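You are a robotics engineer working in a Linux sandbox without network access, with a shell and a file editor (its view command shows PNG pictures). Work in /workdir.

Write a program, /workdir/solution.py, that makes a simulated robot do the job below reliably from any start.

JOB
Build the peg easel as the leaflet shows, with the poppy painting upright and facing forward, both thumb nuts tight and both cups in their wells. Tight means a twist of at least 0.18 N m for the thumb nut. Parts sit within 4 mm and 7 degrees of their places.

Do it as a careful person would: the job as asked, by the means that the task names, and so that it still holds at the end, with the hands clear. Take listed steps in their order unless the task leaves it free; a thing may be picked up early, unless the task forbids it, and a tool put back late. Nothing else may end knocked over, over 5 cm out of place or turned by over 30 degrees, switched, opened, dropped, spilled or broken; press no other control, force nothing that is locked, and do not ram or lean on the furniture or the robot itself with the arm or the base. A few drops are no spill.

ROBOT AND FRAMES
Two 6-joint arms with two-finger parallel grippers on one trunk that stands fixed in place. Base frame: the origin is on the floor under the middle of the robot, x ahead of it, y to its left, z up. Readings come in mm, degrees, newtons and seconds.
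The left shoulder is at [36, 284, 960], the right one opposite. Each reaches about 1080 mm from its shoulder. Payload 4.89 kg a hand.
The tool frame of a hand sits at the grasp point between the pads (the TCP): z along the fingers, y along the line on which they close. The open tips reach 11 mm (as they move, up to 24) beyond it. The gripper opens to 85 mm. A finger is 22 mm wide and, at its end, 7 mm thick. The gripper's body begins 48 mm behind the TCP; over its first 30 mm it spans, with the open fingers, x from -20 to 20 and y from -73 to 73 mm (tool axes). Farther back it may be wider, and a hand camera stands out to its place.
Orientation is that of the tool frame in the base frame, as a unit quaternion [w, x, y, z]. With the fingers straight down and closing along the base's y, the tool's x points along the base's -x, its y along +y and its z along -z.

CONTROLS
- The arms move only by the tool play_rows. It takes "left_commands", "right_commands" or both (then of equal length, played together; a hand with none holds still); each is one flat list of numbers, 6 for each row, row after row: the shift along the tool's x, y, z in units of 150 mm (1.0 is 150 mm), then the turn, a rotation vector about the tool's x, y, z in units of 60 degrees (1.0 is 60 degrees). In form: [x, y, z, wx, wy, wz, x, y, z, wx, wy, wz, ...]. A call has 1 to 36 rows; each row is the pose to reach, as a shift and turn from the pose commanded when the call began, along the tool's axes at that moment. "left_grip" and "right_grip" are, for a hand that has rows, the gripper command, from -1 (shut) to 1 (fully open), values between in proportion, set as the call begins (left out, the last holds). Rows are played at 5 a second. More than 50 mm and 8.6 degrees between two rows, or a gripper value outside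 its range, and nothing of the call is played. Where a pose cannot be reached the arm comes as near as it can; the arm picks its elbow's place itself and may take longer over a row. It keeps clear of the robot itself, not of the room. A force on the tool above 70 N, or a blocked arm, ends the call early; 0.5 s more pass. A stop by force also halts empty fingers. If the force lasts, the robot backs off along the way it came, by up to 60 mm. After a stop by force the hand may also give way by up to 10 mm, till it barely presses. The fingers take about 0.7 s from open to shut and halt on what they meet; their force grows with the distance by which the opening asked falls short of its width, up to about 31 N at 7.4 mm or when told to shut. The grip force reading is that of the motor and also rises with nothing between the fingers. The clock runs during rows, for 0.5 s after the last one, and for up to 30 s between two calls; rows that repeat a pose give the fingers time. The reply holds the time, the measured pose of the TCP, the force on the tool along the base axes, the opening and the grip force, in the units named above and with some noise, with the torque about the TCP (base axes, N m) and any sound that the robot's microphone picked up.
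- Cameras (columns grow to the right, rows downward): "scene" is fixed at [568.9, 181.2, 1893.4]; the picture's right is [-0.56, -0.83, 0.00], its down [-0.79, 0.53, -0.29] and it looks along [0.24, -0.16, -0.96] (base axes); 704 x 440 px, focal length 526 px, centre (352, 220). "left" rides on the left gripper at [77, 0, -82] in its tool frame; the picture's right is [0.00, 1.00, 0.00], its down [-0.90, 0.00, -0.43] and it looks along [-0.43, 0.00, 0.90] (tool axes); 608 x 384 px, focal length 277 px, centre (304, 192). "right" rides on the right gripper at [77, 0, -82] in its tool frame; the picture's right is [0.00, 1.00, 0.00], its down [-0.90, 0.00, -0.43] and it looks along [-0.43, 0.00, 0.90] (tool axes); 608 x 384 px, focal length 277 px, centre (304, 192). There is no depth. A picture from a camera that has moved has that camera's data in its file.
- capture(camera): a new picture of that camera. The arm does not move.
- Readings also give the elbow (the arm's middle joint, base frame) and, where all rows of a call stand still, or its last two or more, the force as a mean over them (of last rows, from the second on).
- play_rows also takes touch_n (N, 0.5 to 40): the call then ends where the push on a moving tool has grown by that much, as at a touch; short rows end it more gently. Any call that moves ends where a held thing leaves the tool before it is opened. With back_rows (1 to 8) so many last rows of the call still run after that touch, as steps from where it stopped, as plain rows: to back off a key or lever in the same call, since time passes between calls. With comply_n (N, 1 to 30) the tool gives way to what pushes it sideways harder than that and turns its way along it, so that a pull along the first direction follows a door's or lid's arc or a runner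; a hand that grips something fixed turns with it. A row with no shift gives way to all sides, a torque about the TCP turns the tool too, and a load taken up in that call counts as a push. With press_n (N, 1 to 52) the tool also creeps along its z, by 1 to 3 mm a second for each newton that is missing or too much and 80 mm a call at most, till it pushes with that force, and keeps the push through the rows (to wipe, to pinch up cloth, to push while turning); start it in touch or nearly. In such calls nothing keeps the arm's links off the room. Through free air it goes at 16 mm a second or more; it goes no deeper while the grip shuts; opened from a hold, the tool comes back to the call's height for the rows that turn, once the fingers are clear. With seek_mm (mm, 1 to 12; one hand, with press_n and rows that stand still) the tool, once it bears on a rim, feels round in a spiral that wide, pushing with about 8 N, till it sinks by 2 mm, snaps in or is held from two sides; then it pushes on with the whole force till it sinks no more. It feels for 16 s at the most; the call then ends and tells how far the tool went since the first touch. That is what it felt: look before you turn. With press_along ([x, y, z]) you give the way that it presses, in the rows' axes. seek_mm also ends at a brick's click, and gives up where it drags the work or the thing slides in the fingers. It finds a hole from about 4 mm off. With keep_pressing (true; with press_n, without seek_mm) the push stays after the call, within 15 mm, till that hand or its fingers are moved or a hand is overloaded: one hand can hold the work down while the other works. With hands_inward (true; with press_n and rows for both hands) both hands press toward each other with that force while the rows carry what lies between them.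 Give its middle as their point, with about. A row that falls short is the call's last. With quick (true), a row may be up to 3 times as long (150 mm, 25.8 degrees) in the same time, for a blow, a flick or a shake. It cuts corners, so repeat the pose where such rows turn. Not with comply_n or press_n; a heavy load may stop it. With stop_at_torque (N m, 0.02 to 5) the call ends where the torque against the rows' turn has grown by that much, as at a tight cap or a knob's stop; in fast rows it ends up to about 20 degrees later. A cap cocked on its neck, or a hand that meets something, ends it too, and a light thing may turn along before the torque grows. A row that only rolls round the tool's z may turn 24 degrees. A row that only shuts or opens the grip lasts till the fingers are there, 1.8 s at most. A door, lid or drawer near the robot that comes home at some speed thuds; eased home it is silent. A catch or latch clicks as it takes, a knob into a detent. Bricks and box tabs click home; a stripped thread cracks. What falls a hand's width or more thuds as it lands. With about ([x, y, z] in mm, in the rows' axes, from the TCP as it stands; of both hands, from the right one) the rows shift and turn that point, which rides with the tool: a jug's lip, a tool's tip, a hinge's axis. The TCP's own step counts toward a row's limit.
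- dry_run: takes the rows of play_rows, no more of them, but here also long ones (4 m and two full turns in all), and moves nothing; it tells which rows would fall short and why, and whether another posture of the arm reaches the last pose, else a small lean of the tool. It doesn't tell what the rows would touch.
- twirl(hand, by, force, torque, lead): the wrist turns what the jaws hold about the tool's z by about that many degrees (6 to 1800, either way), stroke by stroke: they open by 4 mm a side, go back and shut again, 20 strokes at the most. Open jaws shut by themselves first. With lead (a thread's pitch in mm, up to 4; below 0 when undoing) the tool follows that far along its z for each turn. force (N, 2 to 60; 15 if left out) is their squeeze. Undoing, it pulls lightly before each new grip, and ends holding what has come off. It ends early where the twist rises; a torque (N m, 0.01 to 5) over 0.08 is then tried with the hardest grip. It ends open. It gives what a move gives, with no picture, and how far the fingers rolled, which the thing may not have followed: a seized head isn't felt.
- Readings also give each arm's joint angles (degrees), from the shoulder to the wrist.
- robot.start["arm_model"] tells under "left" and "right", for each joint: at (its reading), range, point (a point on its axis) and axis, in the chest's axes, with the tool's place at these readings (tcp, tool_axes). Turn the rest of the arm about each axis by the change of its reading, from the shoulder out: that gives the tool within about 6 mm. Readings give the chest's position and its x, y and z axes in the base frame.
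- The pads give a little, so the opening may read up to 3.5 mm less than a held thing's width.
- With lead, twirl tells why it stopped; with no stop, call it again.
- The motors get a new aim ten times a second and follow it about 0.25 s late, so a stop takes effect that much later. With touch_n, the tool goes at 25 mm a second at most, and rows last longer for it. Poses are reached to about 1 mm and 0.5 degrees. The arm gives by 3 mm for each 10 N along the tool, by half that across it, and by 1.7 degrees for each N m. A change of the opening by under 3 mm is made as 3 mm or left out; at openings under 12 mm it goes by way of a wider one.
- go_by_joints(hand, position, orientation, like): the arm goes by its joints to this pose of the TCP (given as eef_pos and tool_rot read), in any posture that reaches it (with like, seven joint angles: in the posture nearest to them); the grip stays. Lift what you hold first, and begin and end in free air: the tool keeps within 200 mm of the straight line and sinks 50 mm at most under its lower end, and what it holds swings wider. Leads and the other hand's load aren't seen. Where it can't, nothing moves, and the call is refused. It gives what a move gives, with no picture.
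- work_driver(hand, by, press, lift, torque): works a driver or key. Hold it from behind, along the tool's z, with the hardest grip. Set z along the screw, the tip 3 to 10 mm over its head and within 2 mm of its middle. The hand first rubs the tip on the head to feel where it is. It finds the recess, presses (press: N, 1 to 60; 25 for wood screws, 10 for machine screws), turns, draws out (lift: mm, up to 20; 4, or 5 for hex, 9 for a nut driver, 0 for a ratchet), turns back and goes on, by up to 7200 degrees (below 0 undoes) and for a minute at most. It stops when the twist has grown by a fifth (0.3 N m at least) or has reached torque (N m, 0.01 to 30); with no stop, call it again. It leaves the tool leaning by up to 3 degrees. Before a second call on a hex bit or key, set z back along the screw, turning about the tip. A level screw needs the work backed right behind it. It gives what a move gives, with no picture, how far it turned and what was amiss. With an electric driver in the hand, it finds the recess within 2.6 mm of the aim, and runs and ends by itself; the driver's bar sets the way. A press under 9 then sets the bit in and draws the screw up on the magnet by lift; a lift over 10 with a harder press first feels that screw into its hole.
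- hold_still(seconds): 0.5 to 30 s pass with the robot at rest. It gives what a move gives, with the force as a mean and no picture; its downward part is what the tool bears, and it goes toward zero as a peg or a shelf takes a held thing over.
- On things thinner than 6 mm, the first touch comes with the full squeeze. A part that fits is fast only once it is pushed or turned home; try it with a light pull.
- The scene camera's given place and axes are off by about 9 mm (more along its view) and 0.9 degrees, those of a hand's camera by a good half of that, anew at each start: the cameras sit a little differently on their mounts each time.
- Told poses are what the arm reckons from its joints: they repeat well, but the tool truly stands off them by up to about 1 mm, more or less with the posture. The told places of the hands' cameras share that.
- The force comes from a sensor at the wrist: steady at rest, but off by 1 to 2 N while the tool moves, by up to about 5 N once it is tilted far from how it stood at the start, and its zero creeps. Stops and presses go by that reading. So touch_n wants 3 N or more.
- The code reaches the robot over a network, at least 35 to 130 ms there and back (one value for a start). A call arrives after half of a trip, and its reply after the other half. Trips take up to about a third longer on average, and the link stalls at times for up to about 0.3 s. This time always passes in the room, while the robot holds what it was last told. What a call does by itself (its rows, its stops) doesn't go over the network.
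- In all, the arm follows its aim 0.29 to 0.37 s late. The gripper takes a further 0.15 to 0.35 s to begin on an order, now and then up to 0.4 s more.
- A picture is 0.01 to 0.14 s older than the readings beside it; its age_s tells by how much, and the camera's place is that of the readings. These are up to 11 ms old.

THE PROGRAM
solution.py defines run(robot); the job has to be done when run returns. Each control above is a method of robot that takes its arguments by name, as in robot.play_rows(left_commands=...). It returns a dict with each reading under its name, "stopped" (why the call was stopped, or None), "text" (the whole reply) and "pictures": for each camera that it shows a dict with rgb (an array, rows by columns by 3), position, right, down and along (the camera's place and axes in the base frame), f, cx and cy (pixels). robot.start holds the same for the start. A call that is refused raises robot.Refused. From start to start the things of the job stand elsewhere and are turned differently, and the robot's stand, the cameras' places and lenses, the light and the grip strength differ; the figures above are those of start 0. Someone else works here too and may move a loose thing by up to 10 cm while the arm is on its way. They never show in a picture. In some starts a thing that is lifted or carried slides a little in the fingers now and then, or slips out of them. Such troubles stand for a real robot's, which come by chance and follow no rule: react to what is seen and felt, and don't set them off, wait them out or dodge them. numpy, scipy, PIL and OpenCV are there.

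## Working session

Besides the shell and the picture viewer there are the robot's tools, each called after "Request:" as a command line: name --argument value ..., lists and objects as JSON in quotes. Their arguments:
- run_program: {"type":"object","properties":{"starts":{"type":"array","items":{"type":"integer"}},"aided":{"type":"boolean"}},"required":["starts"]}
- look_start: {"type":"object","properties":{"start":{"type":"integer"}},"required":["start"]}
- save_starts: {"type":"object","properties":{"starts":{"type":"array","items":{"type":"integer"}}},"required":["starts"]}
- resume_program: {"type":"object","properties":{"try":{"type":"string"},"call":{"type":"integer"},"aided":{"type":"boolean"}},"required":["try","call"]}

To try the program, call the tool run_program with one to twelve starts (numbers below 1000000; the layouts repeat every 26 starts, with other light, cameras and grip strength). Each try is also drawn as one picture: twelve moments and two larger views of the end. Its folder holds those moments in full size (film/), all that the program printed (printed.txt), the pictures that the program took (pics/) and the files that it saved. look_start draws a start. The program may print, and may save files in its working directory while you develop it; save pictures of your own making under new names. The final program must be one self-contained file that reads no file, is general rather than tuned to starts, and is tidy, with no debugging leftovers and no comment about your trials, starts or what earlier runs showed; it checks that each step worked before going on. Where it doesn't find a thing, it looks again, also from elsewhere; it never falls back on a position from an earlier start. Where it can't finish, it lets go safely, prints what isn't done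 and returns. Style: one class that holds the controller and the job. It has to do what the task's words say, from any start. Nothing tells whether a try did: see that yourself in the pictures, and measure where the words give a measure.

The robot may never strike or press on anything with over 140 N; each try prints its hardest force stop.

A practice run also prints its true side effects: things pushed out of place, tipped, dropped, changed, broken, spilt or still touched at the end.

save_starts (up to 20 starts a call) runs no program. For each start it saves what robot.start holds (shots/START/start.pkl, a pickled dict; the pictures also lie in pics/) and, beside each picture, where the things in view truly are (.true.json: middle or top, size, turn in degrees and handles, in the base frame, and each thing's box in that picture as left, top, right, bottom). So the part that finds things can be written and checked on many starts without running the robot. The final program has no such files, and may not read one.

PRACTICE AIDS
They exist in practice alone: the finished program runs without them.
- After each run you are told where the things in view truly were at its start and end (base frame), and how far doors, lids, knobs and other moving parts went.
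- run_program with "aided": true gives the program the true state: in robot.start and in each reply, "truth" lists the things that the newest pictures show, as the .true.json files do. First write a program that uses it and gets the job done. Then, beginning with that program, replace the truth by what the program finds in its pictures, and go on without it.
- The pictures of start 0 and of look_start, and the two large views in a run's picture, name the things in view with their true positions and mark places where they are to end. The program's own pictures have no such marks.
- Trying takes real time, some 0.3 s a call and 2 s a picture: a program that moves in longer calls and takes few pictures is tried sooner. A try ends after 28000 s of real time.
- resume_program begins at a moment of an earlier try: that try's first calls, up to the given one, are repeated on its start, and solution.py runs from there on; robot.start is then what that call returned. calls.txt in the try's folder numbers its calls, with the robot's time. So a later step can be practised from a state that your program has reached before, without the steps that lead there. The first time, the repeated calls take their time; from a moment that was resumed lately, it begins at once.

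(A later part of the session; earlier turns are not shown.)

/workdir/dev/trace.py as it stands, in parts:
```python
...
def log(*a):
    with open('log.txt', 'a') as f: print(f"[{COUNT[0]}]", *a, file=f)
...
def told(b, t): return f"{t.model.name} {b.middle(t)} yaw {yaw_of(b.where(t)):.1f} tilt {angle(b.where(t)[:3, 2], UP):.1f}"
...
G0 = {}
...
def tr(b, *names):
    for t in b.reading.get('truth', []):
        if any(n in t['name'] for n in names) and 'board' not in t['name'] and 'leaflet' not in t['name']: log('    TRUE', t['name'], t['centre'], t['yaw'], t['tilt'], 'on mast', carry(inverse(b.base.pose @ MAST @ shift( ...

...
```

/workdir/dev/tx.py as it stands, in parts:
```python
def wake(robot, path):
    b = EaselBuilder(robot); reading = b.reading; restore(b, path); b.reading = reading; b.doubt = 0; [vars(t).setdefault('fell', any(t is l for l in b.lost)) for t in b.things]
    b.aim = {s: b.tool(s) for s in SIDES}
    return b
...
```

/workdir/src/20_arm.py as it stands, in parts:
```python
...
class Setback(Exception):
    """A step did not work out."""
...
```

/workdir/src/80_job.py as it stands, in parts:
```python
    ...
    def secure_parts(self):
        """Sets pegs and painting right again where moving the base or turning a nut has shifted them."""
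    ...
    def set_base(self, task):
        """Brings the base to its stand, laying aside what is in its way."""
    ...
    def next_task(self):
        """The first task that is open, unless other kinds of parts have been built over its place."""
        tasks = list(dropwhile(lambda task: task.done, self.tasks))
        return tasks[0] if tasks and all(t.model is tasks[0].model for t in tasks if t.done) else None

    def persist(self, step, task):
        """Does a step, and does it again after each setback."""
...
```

```bash
cd /workdir; cat src/77_nut.py; sed -n 150,335p src/75_mount.py
```

```text
    # ------------------------------------------------------------ work with both hands

    def ledge_pose(self):
        return self.base.pose @ self.seat_of(next(task for task in self.tasks if task.model is LEDGE), EYE)

    def choose_hands(self, task, options, gap, spots, rolls):
        """The best option (side, grip, cost) for a hand at a mounted part, with the other one's grasp on the ledge."""
        plans = []
        for side, grip, cost in options:
            tool = self.approach(task, EYE, grip, 0)
            cost += self.strain(side, [tool @ shift(z=-back) for back in (6, 25, 55)], gap, [task.part], 2)
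            bodies = [self.body(side, tool @ twist([0, 0, z, 0, 0, roll]), gap) for roll in rolls for z in (0, -55)]
            for spot, tilt in product(spots, (45, 53, 61)) if cost < np.inf else ():
                for grasp in pinch([spot, 0, 5], tilt * np.sign(spot), 54):
                    path = [self.ledge_pose() @ grasp.pose @ shift(z=-back) for back in (0, 30, 60)]
                    room = min(self.between(body, self.other_arm(side, pose)) for body in bodies for pose in path[::2])
                    if room > 12:
                        strain = self.strain(OTHER[side], path, LEDGE_OPENING, self.all_of(LEDGE)) + 40 / room
                        plans.append(Record(cost=cost + strain - tilt / 30, side=side, grip=grip, gap=gap,
                                            end=np.sign(spot), grasp=grasp))
        plan = min((plan for plan in plans if plan.cost < np.inf), key=lambda plan: plan.cost, default=None)
        if plan is None:
            raise Setback(f"the hands cannot reach the {task.model.name} and the ledge at once")
        return plan

    def reach_in(self, side, goal):
        self.line(side, goal @ shift(z=-22))
        if self.line(side, goal, step=5, touch_n=6) and apart(self.tool(side), goal)[0] > 2.5:
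            raise Setback("the fingers met something at the easel")

    @contextmanager
    def hands_at(self, task, plan, pictures, height):
        """Sets open fingers round a part, height mm short of its seat, while the other hand holds the ledge.

        That keeps the light easel from sliding along, and takes the weight off the pegs.
        """
        side, helper = plan.side, OTHER[plan.side]
        waiting = self.ledge_pose() @ plan.grasp.pose @ shift(z=-60)
        self.park_other(helper)
        self.travel(helper, waiting, gap=LEDGE_OPENING)
        self.travel(side, self.approach(task, EYE, plan.grip, 0) @ shift(z=-55), gap=max(plan.gap, NUT_OPENING))
        if apart(self.aim[helper], waiting)[0] > 5:
            raise Setback("the arms block each other")
        latest = [self.capture(side), self.capture(helper)]
        self.find_easel(latest + pictures)
        self.fit_easel(latest + pictures, task.part)
        self.check_easel(latest)
        hold, pivot = self.ledge_pose() @ plan.grasp.pose, self.ledge_pose() @ shift(95 * plan.end, 0, 10)
        try:
            self.set_gap(side, plan.gap)
            self.reach_in(helper, hold)
            self.set_gap(helper, 0)
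            if abs(self.gap(helper) - 53) > 5:
                raise Setback("the fingers missed the ledge")
            self.play(helper, [pivot @ shift(z=2) @ turn("y", 1.2 * plan.end) @ inverse(pivot) @ hold] * 3)
            self.reach_in(side, self.approach(task, EYE, plan.grip, height))
            yield
            task.part.seat = self.seat_of(task, task.twin)
        finally:
            self.draw_back(side, plan.gap)
            if self.gap(helper) < LEDGE_OPENING - 5:
                self.play(helper, [hold] * 3)
            self.draw_back(helper, LEDGE_OPENING)

    def pull_home(self, task, pictures, height):
        """Draws a peg under the ledge into its hole, by the end that stands out behind the upright."""
        options = []
        for side, tilt, roll in product(SIDES, (22, 28, 34), (90, -90)):
            corner = shift(0, 6.1 - 8 * np.tan(np.radians(tilt)), -UPRIGHT_DEPTH) @ turn("x", tilt)
            options.append((side, inverse(corner @ shift(0, -11, -tip(PEG_OPENING)) @ turn("z", roll)), tilt / 6))
        plan, way = self.choose_hands(task, options, PEG_OPENING, [95 * task.hosts[0]], [0]), self.way(task)
        with self.hands_at(task, plan, pictures, -2):
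            self.line(plan.side, shift(*-6 * way) @ self.aim[plan.side], step=0.7, touch_n=3)
            self.set_gap(plan.side, 0)
            if self.gap(plan.side) > 1:
                self.line(plan.side, shift(*(height + 3) * way) @ self.aim[plan.side], step=0.7, touch_n=4)

    def wrist_roll(self, side, pose):
        """The last joint's angle at a pose, counted so that turning a nut on lowers it."""
        return SIDES[side] * self.solve_joints(side, pose)[0][5]

    def stroke(self, side, goal, gap, sink=0.0, **options):
        """Sets the fingers and rolls the wrist to the angle goal, sinking by sink mm; tells why it stopped, if so."""
        degrees = self.wrist_roll(side, self.aim[side]) - goal
        shares = np.linspace(0, 1, 1 + int(np.ceil(abs(degrees) / 23.9)))
        rows = np.outer(shares, [0, 0, sink / 150, 0, 0, degrees / 60])
        options.update({side + "_commands": rows.ravel().tolist(), side + "_grip": gap / 42.5 - 1})
        stopped = self.call("play_rows", **options)["stopped"]
        self.aim[side] = self.tool(side) if stopped else self.aim[side] @ shift(z=sink) @ turn("z", degrees)
        return stopped

    def run_down(self, side, height):
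        """Turns a nut down that is height mm short of its seat; tells whether it came tight there.

        Weak fingers slip on it before the first of the torques is reached, so the next ones ask for less.
        """
        lead = 2 * STROKE / 360 * THREAD_PITCH
        for _ in range(int((THREAD_LENGTH + 3) / lead)):
            self.stroke(side, STROKE, NUT_OPENING)
            stopped = self.stroke(side, -STROKE, 21, min(lead, height), stop_at_torque=0.12)
            height = max(height - lead, 0)
            if stopped:
                break
        for torque in NUT_TORQUES:
            reply = self.call("twirl", hand=side, by=90, force=15, torque=torque, lead=0.0)
            self.aim[side] = self.tool(side)
            if "twist" in (reply["stopped"] or ""):
                return height < 1.5
        return False

    def tighten(self, task, pictures):
        """Tightens a nut that sits on its stud."""
        height = float(np.clip(self.offsets(task, self.where(task.part))[0], 0, THREAD_LENGTH))
        tool = self.approach(task, EYE, inverse(NUT_GRASP), 0)
        options = [(side, inverse(turn("z", -self.wrist_roll(side, tool)) @ NUT_GRASP), 0) for side in SIDES]
        plan = self.choose_hands(task, options, NUT_OPENING, (87, -87), range(0, 360, 45))
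        with self.hands_at(task, plan, pictures, height):
            task.fast = self.run_down(plan.side, height)
        return self.is_inside(side, task)

    def slide_home(self, side, task):
        """Moves a part that is past its mouth on to its seat."""
        thing = self.held[side]
        short = self.stop_short(task, thing.grip, thing.width)
        for attempt in range(4 * (self.height_left(side, task) > short + 1.5)):
            if task.model is PEG:
                self.advance(side, task, short or -1, 4)
                self.observe(side)
            else:
                self.advance(side, task, short - 3, 6 + 5 * attempt)
            if self.height_left(side, task) < short + 2:
                return
            if task.model is not PEG:
                self.press(side, task, 9 + 4 * attempt, comply_n=2)
                self.observe(side)
                if self.skew(side, task) > 12:
                    raise Setback(f"the {thing.model.name} is caught at one end")
                if self.height_left(side, task) < short + 2:
                    return

    def book(self, task, thing, height):
        """Books a part as mounted, height mm short of its seat."""
        thing.meant, thing.seat = task.seat @ task.twin, self.seat_of(task, task.twin, height)
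        task.part = thing

    def bring(self, task):
        """Fetches a part, unless a hand holds it already, and carries it to its place; gives the hand.

        The ledge arrives higher up, as it may droop in the fingers on the way.
        """
        side = next((s for s in SIDES if self.held[s]), None) or self.fetch(task)
        thing = self.held[side]
        for brush in (0, 1.5):
            cost, twin = self.seat_option(side, thing, task, thing.grip, thing.width, brush)
            if cost < np.inf:
                break
        else:
            raise Setback(f"the {thing.model.name} sits badly in the fingers")
        task.twin = twin
        high, low = (self.approach(task, twin, thing.grip, task.entry + extra) for extra in (55, 20))
        is_high = task.model is LEDGE and self.strain(side, [high, low], thing.width, [thing]) < np.inf
        self.travel(side, high if is_high else low)
        self.measure_grip(side)
        if is_high:
            self.line(side, self.approach(task, twin, thing.grip, task.entry + 20), step=12)
        return side

    def take_hold_again(self, task, pictures):
        """Grasps a part that sits on the easel but is not home; gives the hand."""
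        thing, plans = task.part, []
        for side, grasp in product(SIDES, thing.model.grasps):
            grip = inverse(grasp.pose)
            cost, twin = self.seat_option(side, thing, task, grip, grasp.width)
            if cost < np.inf:
                plans.append(Record(cost=cost + grasp.cost + self.stop_short(task, grip, grasp.width), side=side,
                                    twin=twin, grasp=grasp, opening=grasp.width + 10,
                                    pose=self.where(thing) @ inverse(task.twin) @ twin))
        if not plans:
            raise Setback(f"no grasp can reach the {thing.model.name} on the easel")
        plan = min(plans, key=lambda option: option.cost)
        thing.seat, task.twin = thing.seat @ inverse(task.twin) @ plan.twin, plan.twin
        thing.meant = task.seat @ plan.twin
        self.grasp(thing, plan, pictures)
        task.part = None
        self.watch(plan.side, task)
        self.observe(plan.side)
        return plan.side

    def push_home(self, task):
        """Taps a peg that sits in its hole the rest of the way with the shut fingers; one long push would wedge it."""
        thing = task.part
        height = self.offsets(task, self.where(thing))[0]
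        pushes = [pinch([0, 0, PEG_HEAD], tilt, 0)[0] for tilt in (0, 15)] + pinch([-6, 0, PEG_HEAD + 11], 90, 0)
        grips = [inverse(push.pose) for push in pushes]
        plans = [(*self.seat_option(side, thing, task, grip, 0), side, grip) for side in SIDES for grip in grips]
        cost, twin, side, grip = min(plans, key=lambda plan: plan[0] - 4 * plan[3][2, 2] ** 2)
        if cost == np.inf:
            raise Setback("no hand can reach the peg on the easel")
        before = self.approach(task, twin, grip, task.entry + 15)
        self.travel(side, before, gap=0)
        if not self.line(side, self.approach(task, twin, grip, height + 3), step=5, touch_n=4):
            self.play(side, [self.approach(task, twin, grip, h + back)
                             for h in np.arange(height - 2, -3.5, -2) for back in (0, 0, 0, 4, 4, 4)])
        self.line(side, before, step=12)
        thing.seat = self.seat_of(task, task.twin)

    def push_aside(self, task, aside):
        """Pushes the painting, which stands aside mm off the middle of the ledge, back by its edge."""
        end, seat, plans = np.sign(aside), self.base.pose @ task.seat, []
        for side, tilt in product(SIDES, (45, 53, 61)):
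            for push in pinch([end * (89.5 + 11 * np.cos(np.radians(tilt))), 0, 32], end * tilt, 0):
                path = [seat @ shift(off) @ push.pose for off in (aside + 45 * end, aside + 6 * end, 0)]
                plans.append((self.strain(side, path, 0, [task.part]) - tilt / 12, side, path))
        cost, side, path = min(plans, key=lambda plan: plan[0])
        if cost == np.inf:
            raise Setback("no hand can reach the edge of the painting")
        self.travel(side, path[0], gap=0)
        if not self.line(side, path[1], step=8, touch_n=4):
            self.line(side, path[2], step=1, touch_n=4)
        self.line(side, path[0], step=12)
        task.part.seat = task.seat

    def fit_seat(self, task, pictures):
        """Fits how a part sits on the easel, trying all places at which it may have stuck; tells its likeness."""
        thing = task.part
        self.find_easel(pictures)
        self.fit_easel(pictures, thing)
        starts = [self.seat_of(task, task.twin, height) for height in (0, 4, 8, 13, task.tight, task.entry)]
        starts += [starts[0] @ shift(aside) for aside in range(-66, 67, 12) if thing.model is PAINTING]
        if thing.model is PEG:
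            spread, tries = [0.5, 0.5, 3, 1, 1, 1], []
        else:
            spread, tries = [2, 2, 3, 2, 2, 2], [(self.likeness(pictures, thing), 0, thing.seat)]
        for thing.seat in starts:
            self.fit(pictures, [self.freedom(thing, spread)], (4, 3, 2, 1.5), slack=5)
            tries.append((self.likeness(pictures, thing), len(tries), thing.seat))
        likeness, _, thing.seat = max(tries)
        if thing.model.round:
            thing.seat = frame(thing.seat[:3, 3], thing.seat[:3, 2], thing.meant[:3, 1])
        return likeness

    def examine(self, task):
        """Looks at a part on the easel and fits how it sits; gives the pictures, or None if it is gone."""
        thing, pictures = task.part, []
        pose, start = self.where(thing), thing.seat
        points = carry(pose, thing.model.cloud[::2])
        points = points[self.room_for_eyes(points, thing)]
        slants = LEVEL if task.model is PEG and self.yaw > 0 else (35, 55, 70)
        for side in sorted(SIDES, key=lambda s: -SIDES[s] * (pose[1, 3] - self.base.pose[1, 3] + 1)):
            pictures += self.look_at(side, points, 180 + 0.7 * thing.model.radius, 2, slants, thing)
            if pictures and self.fit_seat(task, pictures) > 0.85 * thing.model.enough:
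                if self.agreement(pictures, self.base)[0] > 0.55:
                    return pictures
            thing.seat = start
        self.check_easel(pictures)
        return None

    def room_for_eyes(self, points, thing):
        """Which points of a mounted part lie outside the other parts."""
        return np.min([distances(points, self.where(t) @ place, half, is_rod) for t in self.family(self.base)
                       if t is not thing for place, half, is_rod in t.model.solids], axis=0) > 0.5

    def is_home(self, task):
        thing = task.part
        height, misses = self.offsets(task, self.where(thing))
        in_line = length(misses).max() < (4 if task.hosts else 2.6) and angle(thing.seat[:3, 2], thing.meant[:3, 2]) < 6
        return -4 < height < 2.4 and in_line and (task.fast or task.model is not NUT)

    def install(self, task):
        """Mounts one part and makes sure that it sits."""
        for _ in range(6):
            if task.part:
                pictures = self.examine(task)
                task.unseen = 0 if pictures else task.unseen + 1
                if task.unseen == 2:
                    self.lose(task.part)
                    task.part, task.unseen = None, 0
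                if not pictures:
                    raise Setback(f"the {task.model.name} is not seen on the easel")
                if self.is_home(task):
                    return
                if task.model is PEG:
                    self.push_home(task)
                    continue
                if task.model is NUT and self.offsets(task, self.where(task.part))[0] < THREAD_LENGTH + 3:
                    self.tighten(task, pictures)
                    continue
                side = self.take_hold_again(task, pictures)
            else:
                side = self.bring(task)
            thing = self.held[side]
            for attempt in range(4):
                if self.is_inside(side, task) and length(self.offsets(task, thing.pose)[1]).max() < 2.6:
                    break
                if attempt == 3:
                    raise Setback(f"the {thing.model.name} does not go in")
                self.withdraw(side, task)
                self.align(side, task)
                if self.enter(side, task, feel=attempt > 0):
                    break
            self.slide_home(side, task)
            self.book(task, thing, max(self.height_left(side, task), 0))
            self.draw_back(side, thing.width + 10)
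        raise Setback(f"the {task.model.name} does not go home")
```

```bash
cd /workdir; awk -F'[][]' '$2>=733 && $2<=800' runs/081_start2054/log.txt | cut -c1-230; grep -c PULL runs/08[01]_*/log.txt | tr '\n' ' '; grep -n "PEG_OPENING" src/10_head.py
```

```text
[733]      pegs 1497.2 [[61.3, -4.8, 57.2], [-58.8, -6.3, 56.8]]
[734]      pegs 1497.2 [[61.3, -4.8, 57.2], [-58.8, -6.3, 56.8]]
[734]   fit base [ 2.39  2.27  0.11  0.29 -0.28 -0.11] part  like [0.83 0.93 0.83 0.6 ] tops [-0.6 -1.5 -0.2] [-0.6 -0.1  0.2]
[734]   fit base [ 0.01 -0.03  0.04 -0.06  0.   -0.03] part [-0.12 -0.21  2.15  1.54 -4.61  0.05] like [0.83 0.93 0.83 0.65 0.28 0.   0.54 0.28] tops [-0.6 -2.  -0.2] [-0.7 -0.   0.1]
[737]     l  {'touch_n': 6} pos [788.6 107.5 838.5] F [2.  3.8 2. ] T [ 0.07  0.22 -0.37] gap 68.5  
[738]     l  {'left_grip': -1.0} pos [788.6 107.5 838.7] F [1.7 3.4 2.2] T [ 0.13  0.18 -0.38] gap 54.0  
[741]     r  {'touch_n': 6} pos [746.7  55.5 809. ] F [-0.2  4.3  2.7] T [-0.18  0.44 -0.63] gap 13.2  
[742]     r  {'touch_n': 3} pos [747.6  55.8 809.1] F [-0.1  4.3  2.5] T [-0.17  0.5  -0.6 ] gap 13.2 stopped in row 6 (right hand): TOUCH 
[743]     r  {'right_grip': -1.0} pos [747.5  55.8 809. ] F [0.3 4.2 2.7] T [-0.18  0.47 -0.57] gap 5.7  
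[744]     r  {'touch_n': 4} pos [744.7  55.8 808.8] F [1.3 4.  2.6] T [-0.18  0.45 -0.57] gap 5.7 stopped in row 8 (right hand): TOUCH 
[753]      pegs 1533.7 [[59.0, -2.3, 56.2], [-60.8, -8.3, 56.5]]
[755]      pegs 1536.9 [[59.0, -2.3, 56.2], [-60.8, -8.3, 56.5]]
[755]   fit base [-1.75 -1.2  -0.06 -0.3   0.32  0.66] part  like [0.75 0.83] tops [ 0.3 -0.7 -0. ] [ 0.3 -0.1 -0. ]
[755]   fit base [-0.    0.03  0.03  0.   -0.01 -0.  ] part [-0.13  1.89  0.41 -1.08 -0.47  0.16] like [0.76 0.83 0.39 0.62] tops [ 0.3 -0.7 -0. ] [ 0.5 -0.1 -0. ]
[755] EXAMINED peg like 0.54 height 0.6 miss [0.4] lean 1.6 HOME
[755]     TRUE easel peg [785.0, 54.0, 815.0] 98.0 78 on mast [60.6 -2.4 56.7]
[755]     TRUE easel peg [786.0, -66.0, 816.0] -98.0 83 on mast [-59.4  -6.9  56.6]
[759]      pegs 1546.3 [[60.6, -2.4, 56.7], [-59.4, -6.9, 56.6]]
[763]      pegs 1554.9 [[60.6, -2.4, 56.7], [-59.4, -6.9, 56.6]]
[763]   fit base [ 2.18  3.25  0.1   0.54 -0.35  0.22] part  like [0.77 0.81] tops [-0.5 -1.2  0.1] [-0.6 -0.7 -0. ]
[763]   fit base [-0.04  0.02  0.    0.    0.01 -0.  ] part [-0.05  0.54  4.03 -2.42 -2.73 -0.04] like [0.77 0.81 0.53 0.27] tops [-0.6 -1.1  0. ] [-0.7 -0.7 -0. ]
[763] EXAMINED peg like 0.55 height 4.0 miss [0.7] lean 2.8 not home
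[763]     TRUE easel peg [785.0, 54.0, 815.0] 98.0 78 on mast [58.9 -4.9 55.5]
[763]     TRUE easel peg [786.0, -66.0, 816.0] -98.0 83 on mast [-61.   -9.2  56.2]
[763] PULL
[763]   hands left -1 7.2 peg [ 0.87  0.   -0.48] [0.48 0.   0.87] grip [ 0.   -0.37  0.93] [ 0.   -0.93 -0.37]
[774]      pegs 1582.7 [[58.9, -4.9, 55.5], [-61.0, -9.2, 56.2]]
[775]      pegs 1582.7 [[58.9, -4.9, 55.5], [-61.0, -9.2, 56.2]]
[775]   fit base [-0.57 -2.6   1.36  0.07 -0.12 -0.04] part  like [0.83 0.96 0.77 0.79] tops [ 0.1 -0.9  0.3] [ 0.7 -0.6  0.5]
[775]   fit base [-0.08  0.04 -0.   -0.    0.01  0.02] part [-0.12  0.46  3.99 -2.42 -2.79 -0.03] like [0.83 0.96 0.78 0.79 0.27 0.   0.53 0.26] tops [ 0.2 -0.9  0.3] [ 0.8 -0.6  0.5]
[778]     r  {'touch_n': 6} pos [ 785.3 -118.4  839.1] F [2.  0.4 1. ] T [-0.17  0.18  0.21] gap 68.0  
[779]     r  {'right_grip': -1.0} pos [ 784.9 -118.4  839. ] F [1.6 0.8 1.2] T [-0.22  0.19  0.19] gap 54.0  
[782]     l  {'touch_n': 6} pos [743.2 -64.1 810.3] F [4.9 0.6 3.1] T [ 0.03  0.63 -0.14] gap 12.4  
[783]     l  {'touch_n': 3} pos [746.9 -64.2 810.9] F [4.8 0.5 2.7] T [ 0.05  0.57 -0.14] gap 12.8 stopped in row 9 (left hand): TOUCH 
[784]     l  {'left_grip': -1.0} pos [746.9 -64.2 810.6] F [4.9 0.6 2.6] T [ 0.05  0.57 -0.13] gap 5.7  
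[785]     l  {'touch_n': 4} pos [740.  -64.2 809. ] F [4.7 0.5 3.3] T [ 0.04  0.66 -0.11] gap 0.0 stopped in row 10 (left hand): the held thing left the tool 
[794]      pegs 1619.4 [[59.8, -4.0, 54.2], [-47.3, -84.0, -5.9]]
[796]      pegs 1624.1 [[59.8, -4.0, 54.2], [-47.3, -84.0, -5.9]]
[796]   fit base [ 1.01  1.   -1.32 -0.04  0.3   0.74] part  like [0.82 0.73] tops [-0.9 -1.6 -0. ] [ 0.  -1.5 -0. ]
[796]   fit base [ 0.01 -0.    0.    0.   -0.   -0.  ] part [-0.16 -1.23 -0.16 -0.54 -0.01 -0.06] like [0.82 0.73 0.02 0.04] tops [-0.9 -1.6 -0. ] [-0.  -1.4 -0.1]
[800]      pegs 1633.7 [[58.5, -6.1, 55.4], [-49.5, -84.6, -5.0]]
runs/080_start2054/log.txt:3 runs/080_start2055/log.txt:1 runs/080_start2056/log.txt:0 runs/080_start2057/log.txt:1 runs/080_start2058/log.txt:1 runs/080_start2059/log.txt:2 runs/081_start2054/log.txt:3 runs/081_start2056/log.txt:2 runs/081_start2060/log.txt:0 runs/081_start2061/log.txt:1 runs/081_start2062/log.txt:1 runs/081_start2063/log.txt:1 runs/081_start2064/log.txt:0 runs/081_start2065/log.txt:1 runs/081_start2066/log.txt:2 runs/081_start2067/log.txt:2 runs/081_start2068/log.txt:0 runs/081_start2069/log.txt:0 340:PEG_OPENING, NUT_OPENING, LEDGE_OPENING = 13, 34, 68
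```

```bash
cd /workdir; cat dev/tx.py; cat dev/build.sh; sed -n '395,410p' runs/081_start2068/calls.txt; grep -n "" runs/081_start2068/calls.txt | sed -n '1,3p'; ls runs/081_start2068/pics | grep png | awk -F_ '$1>380' | head; grep -n "stopped\|left the" runs/081_start2068/calls.txt | head
```

```text
def wake(robot, path):
    b = EaselBuilder(robot); reading = b.reading; restore(b, path); b.reading = reading; b.doubt = 0; [vars(t).setdefault('fell', any(t is l for l in b.lost)) for t in b.things]
    b.aim = {s: b.tool(s) for s in SIDES}
    return b
def truths(b):
    T = {}
    for t in b.reading.get('truth', []): T.setdefault(t['name'], []).append(t)
    return T
def probe(b, side, tag=''):
    p = b.capture(side); b.fit_easel([p]) if 0 else 0
    T = truths(b); out = []
    M = inverse(b.base.pose @ MAST @ shift(z=-SOCKET_DEPTH))
    for n in ('easel peg', 'easel upright', 'canvas ledge', 'easel base', 'thumb nut'):
        for t in sorted(T.get(n, []), key=lambda t: t['centre'][1]):
            c = carry(M, t['centre'])
            if abs(c[0]) < 100: out.append(f"{n.split()[-1][:3]} {c.round(1)} {t['yaw']:.0f}/{t['tilt']}")
    log('PROBE', tag, ' | '.join(out)); return p
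def prep():
    pass

def find_check(robot, tags=('install', 'recover', 'case', 'move')):
    import glob, re
    t, out = robot.start['t'], []
    for f in sorted(glob.glob('/workdir/runs/0[6-9]*/c0*.pkl') + glob.glob('/workdir/runs/[1-9]*/c*.pkl'), reverse=True):
        if f.split('_')[-1][:-4] not in tags: continue
        try: st = Un(open(f, 'rb')).load()[0] if abs(_time_of(f) - t) < 0.3 else None
        except Exception as e: st = None
        if st and all(length(np.subtract(st['reading'][s + '_eef_pos'], robot.start[s + '_eef_pos'])) < 1.5 for s in SIDES): return f
    raise RuntimeError('no checkpoint')
_T = {}
def _time_of(f):
    d, n = os.path.dirname(f), int(os.path.basename(f)[1:].split('_')[0])
    if d not in _T: _T[d] = {int(l.split()[0]): float(l.split()[1]) for l in open(d + '/calls.txt') if l.split()[0].isdigit()}
    return _T[d].get(n, -99)
#!/bin/bash
# build.sh [dev files...] : joins src pieces into solution.py
cd /workdir; cat src/*.py "$@" > solution.py; python3 -m py_compile solution.py && wc -l solution.py
395 853.4 s play_rows
396 856.2 s play_rows
397 859.0 s play_rows
398 859.1 s capture
1:1 2.8 s play_rows
2:2 6.9 s play_rows
3:3 7.0 s capture
382_left.png
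387_left.png
390_right.png
393_right.png
399_right.png
415_right.png
423_right.png
432_right.png
440_right.png
446_scene.png
```

```bash
cd /workdir; cat > dev/t1.py <<'E'

def run(robot):
    b = wake(robot, '/workdir/runs/081_start2068/c0360_recover.pkl')
    task = b.next_task()
    def step(task):
        if not G0.get('once'):
            G0['once'] = 1
            raise Setback('resumed')
        b.set_base(task); b.secure_parts()
    b.persist(step, task)
    log('DONE', told(b, b.base)); tr(b, 'base')
E
dev/build.sh dev/trace.py dev/tx.py dev/t1.py
```

```text
2775 solution.py
```

Request:
resume_program --try "081_start2068" --call 360 --aided true

```text
start 2068: the program ran to its end; ended at 902 s after 61 calls; force stops 0; side effects: none; picture: runs/082_start2068/film.png
truly, at the start (base frame, mm): easel base middle [880.0, -30.0, 770.0], turned 83.0 degrees; easel upright middle [863.0, 205.0, 754.0], turned -90.0 degrees; easel peg middle [751.0, 393.0, 762.0], turned -162.0 degrees; dipper cup middle [779.0, 271.0, 761.0], turned 105.0 degrees; easel upright middle [863.0, 149.0, 754.0], turned -90.0 degrees; easel peg middle [797.0, 391.0, 762.0], turned -82.0 degrees; dipper cup middle [799.0, -326.0, 761.0], turned -92.0 degrees; canvas ledge middle [868.0, -214.0, 760.0], turned 1.0 degrees; poppy field painting middle [871.0, -398.0, 811.0], turned -179.0 degrees; top canvas holder middle [715.0, -173.0, 755.0], turned 93.0 degrees; head rail middle [900.0, 265.0, 754.0], turned 0.0 degrees; thumb nut middle [905.0, 385.0, 747.0], turned 151.0 degrees; thumb nut middle [968.0, 380.0, 751.0], turned 90.0 degrees; ledge parts board middle [869.0, -303.0, 753.0], turned -89.0 degrees
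truly, at the end (base frame, mm): easel base middle [801.0, -8.0, 770.0], turned 87.0 degrees; easel upright middle [769.0, 54.0, 892.0], turned 87.0 degrees; easel peg middle [790.0, 53.0, 815.0], turned 58.0 degrees; dipper cup middle [770.0, 298.0, 761.0], turned 99.0 degrees; easel upright middle [762.0, -66.0, 892.0], turned 87.0 degrees; easel peg middle [783.0, -67.0, 816.0], turned 81.0 degrees; dipper cup middle [799.0, -326.0, 761.0], turned -92.0 degrees; canvas ledge middle [868.0, -214.0, 760.0], turned 1.0 degrees; poppy field painting middle [871.0, -398.0, 811.0], turned -179.0 degrees; top canvas holder middle [801.0, -495.0, 751.0], turned 0.0 degrees; head rail middle [890.0, 281.0, 754.0], turned -6.0 degrees; thumb nut middle [907.0, 400.0, 747.0], turned 151.0 degrees; thumb nut middle [970.0, 390.0, 751.0], turned 86.0 degrees; ledge parts board middle [869.0, -303.0, 753.0], turned -89.0 degrees; upright parts board middle [847.0, 268.0, 758.0], turned -97.0 degrees
Setback: resumed.
```

```bash
cd /workdir; grep -v "^\[[0-9]*\]     [lr] \|pegs" runs/082_start2068/log.txt | cut -c1-180; dev/build.sh; awk 'length>120' src/*.py; cp solution.py tmp/clean_083.py; cp -r src tmp/src_bak14
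```

```text
[360] PRINT Setback: resumed.
[364] FIND AGAIN base [801.35  -9.85 769.48] yaw 80.5 tilt 0.0
[371]   found base [826.62   2.81 769.36] yaw 56.5 tilt 0.1
[371] === move base
[380] inspect left base [826.23   1.42 769.76] yaw 56.5 tilt 0.2 like 0.91 2
[382] grasp right base cost 5.4 open 62 tip [  5.  -78.5  15.5] z [ 0.5   0.   -0.87] x [-0.87  0.   -0.5 ] 
[385]   last look base [0.94 0.93 0.92] points 339
[402] inspect right base [800.96  -7.35 769.07] yaw 86.5 tilt 0.1 like 0.95 2
[402] review
[409]   fit base [-0.75 -1.    0.65 -0.06 -0.01 -0.04] part  like [0.88 0.95] tops [-0.1 -0.1 -0.3] [-0.1 -0.3  0. ]
[409] reviewed [True, True, True, True, False, False, False, False, False, False, False, False]
[416]   fit base [-0.1   0.57 -0.45 -0.09 -0.06 -0.02] part  like [0.92 0.89] tops [-0.1 -0.6 -0. ] [ 0.9 -0.6  0.4]
[416]   fit base [-0.16 -0.01 -0.02  0.02 -0.01  0.02] part [ 0.06 -0.46  0.56  1.37 -3.21  0.03] like [0.92 0.89 0.7  0.59] tops [-0.  -0.4 -0. ] [ 0.7 -0.4  0.4]
[416] EXAMINED peg like 0.7 height 0.6 miss [1.] lean 3.2 HOME
[416]     TRUE easel peg [790.0, 53.0, 815.0] 58.0 81 on mast [60.7 -4.3 55.7]
[416]     TRUE easel peg [783.0, -67.0, 816.0] 81.0 81 on mast [-59.5  -4.8  56.9]
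[421]   fit base [ 0.07  0.15  0.88  0.1   0.12 -0.12] part  like [0.92 0.88] tops [ 0.4  0.4 -0. ] [-0.2 -0.1 -0. ]
[421]   fit base [-0.04  0.02  0.04  0.01  0.   -0.  ] part [-0.03 -0.01  0.29  0.21 -2.81  0.01] like [0.92 0.88 0.69 0.68] tops [ 0.7  0.4 -0. ] [ 0.3 -0.1 -0.1]
[421] EXAMINED peg like 0.71 height 0.4 miss [1.] lean 2.3 HOME
[421]     TRUE easel peg [790.0, 53.0, 815.0] 58.0 81 on mast [60.5 -4.  54.9]
[421]     TRUE easel peg [783.0, -67.0, 816.0] 81.0 81 on mast [-59.7  -4.7  55.8]
[421] DONE base [801.16  -8.32 770.16] yaw 86.4 tilt 0.1
[421]     TRUE easel base [801.0, -8.0, 770.0] 87.0 0 on mast [ 0.3 -9.   7.8]
2571 solution.py
```

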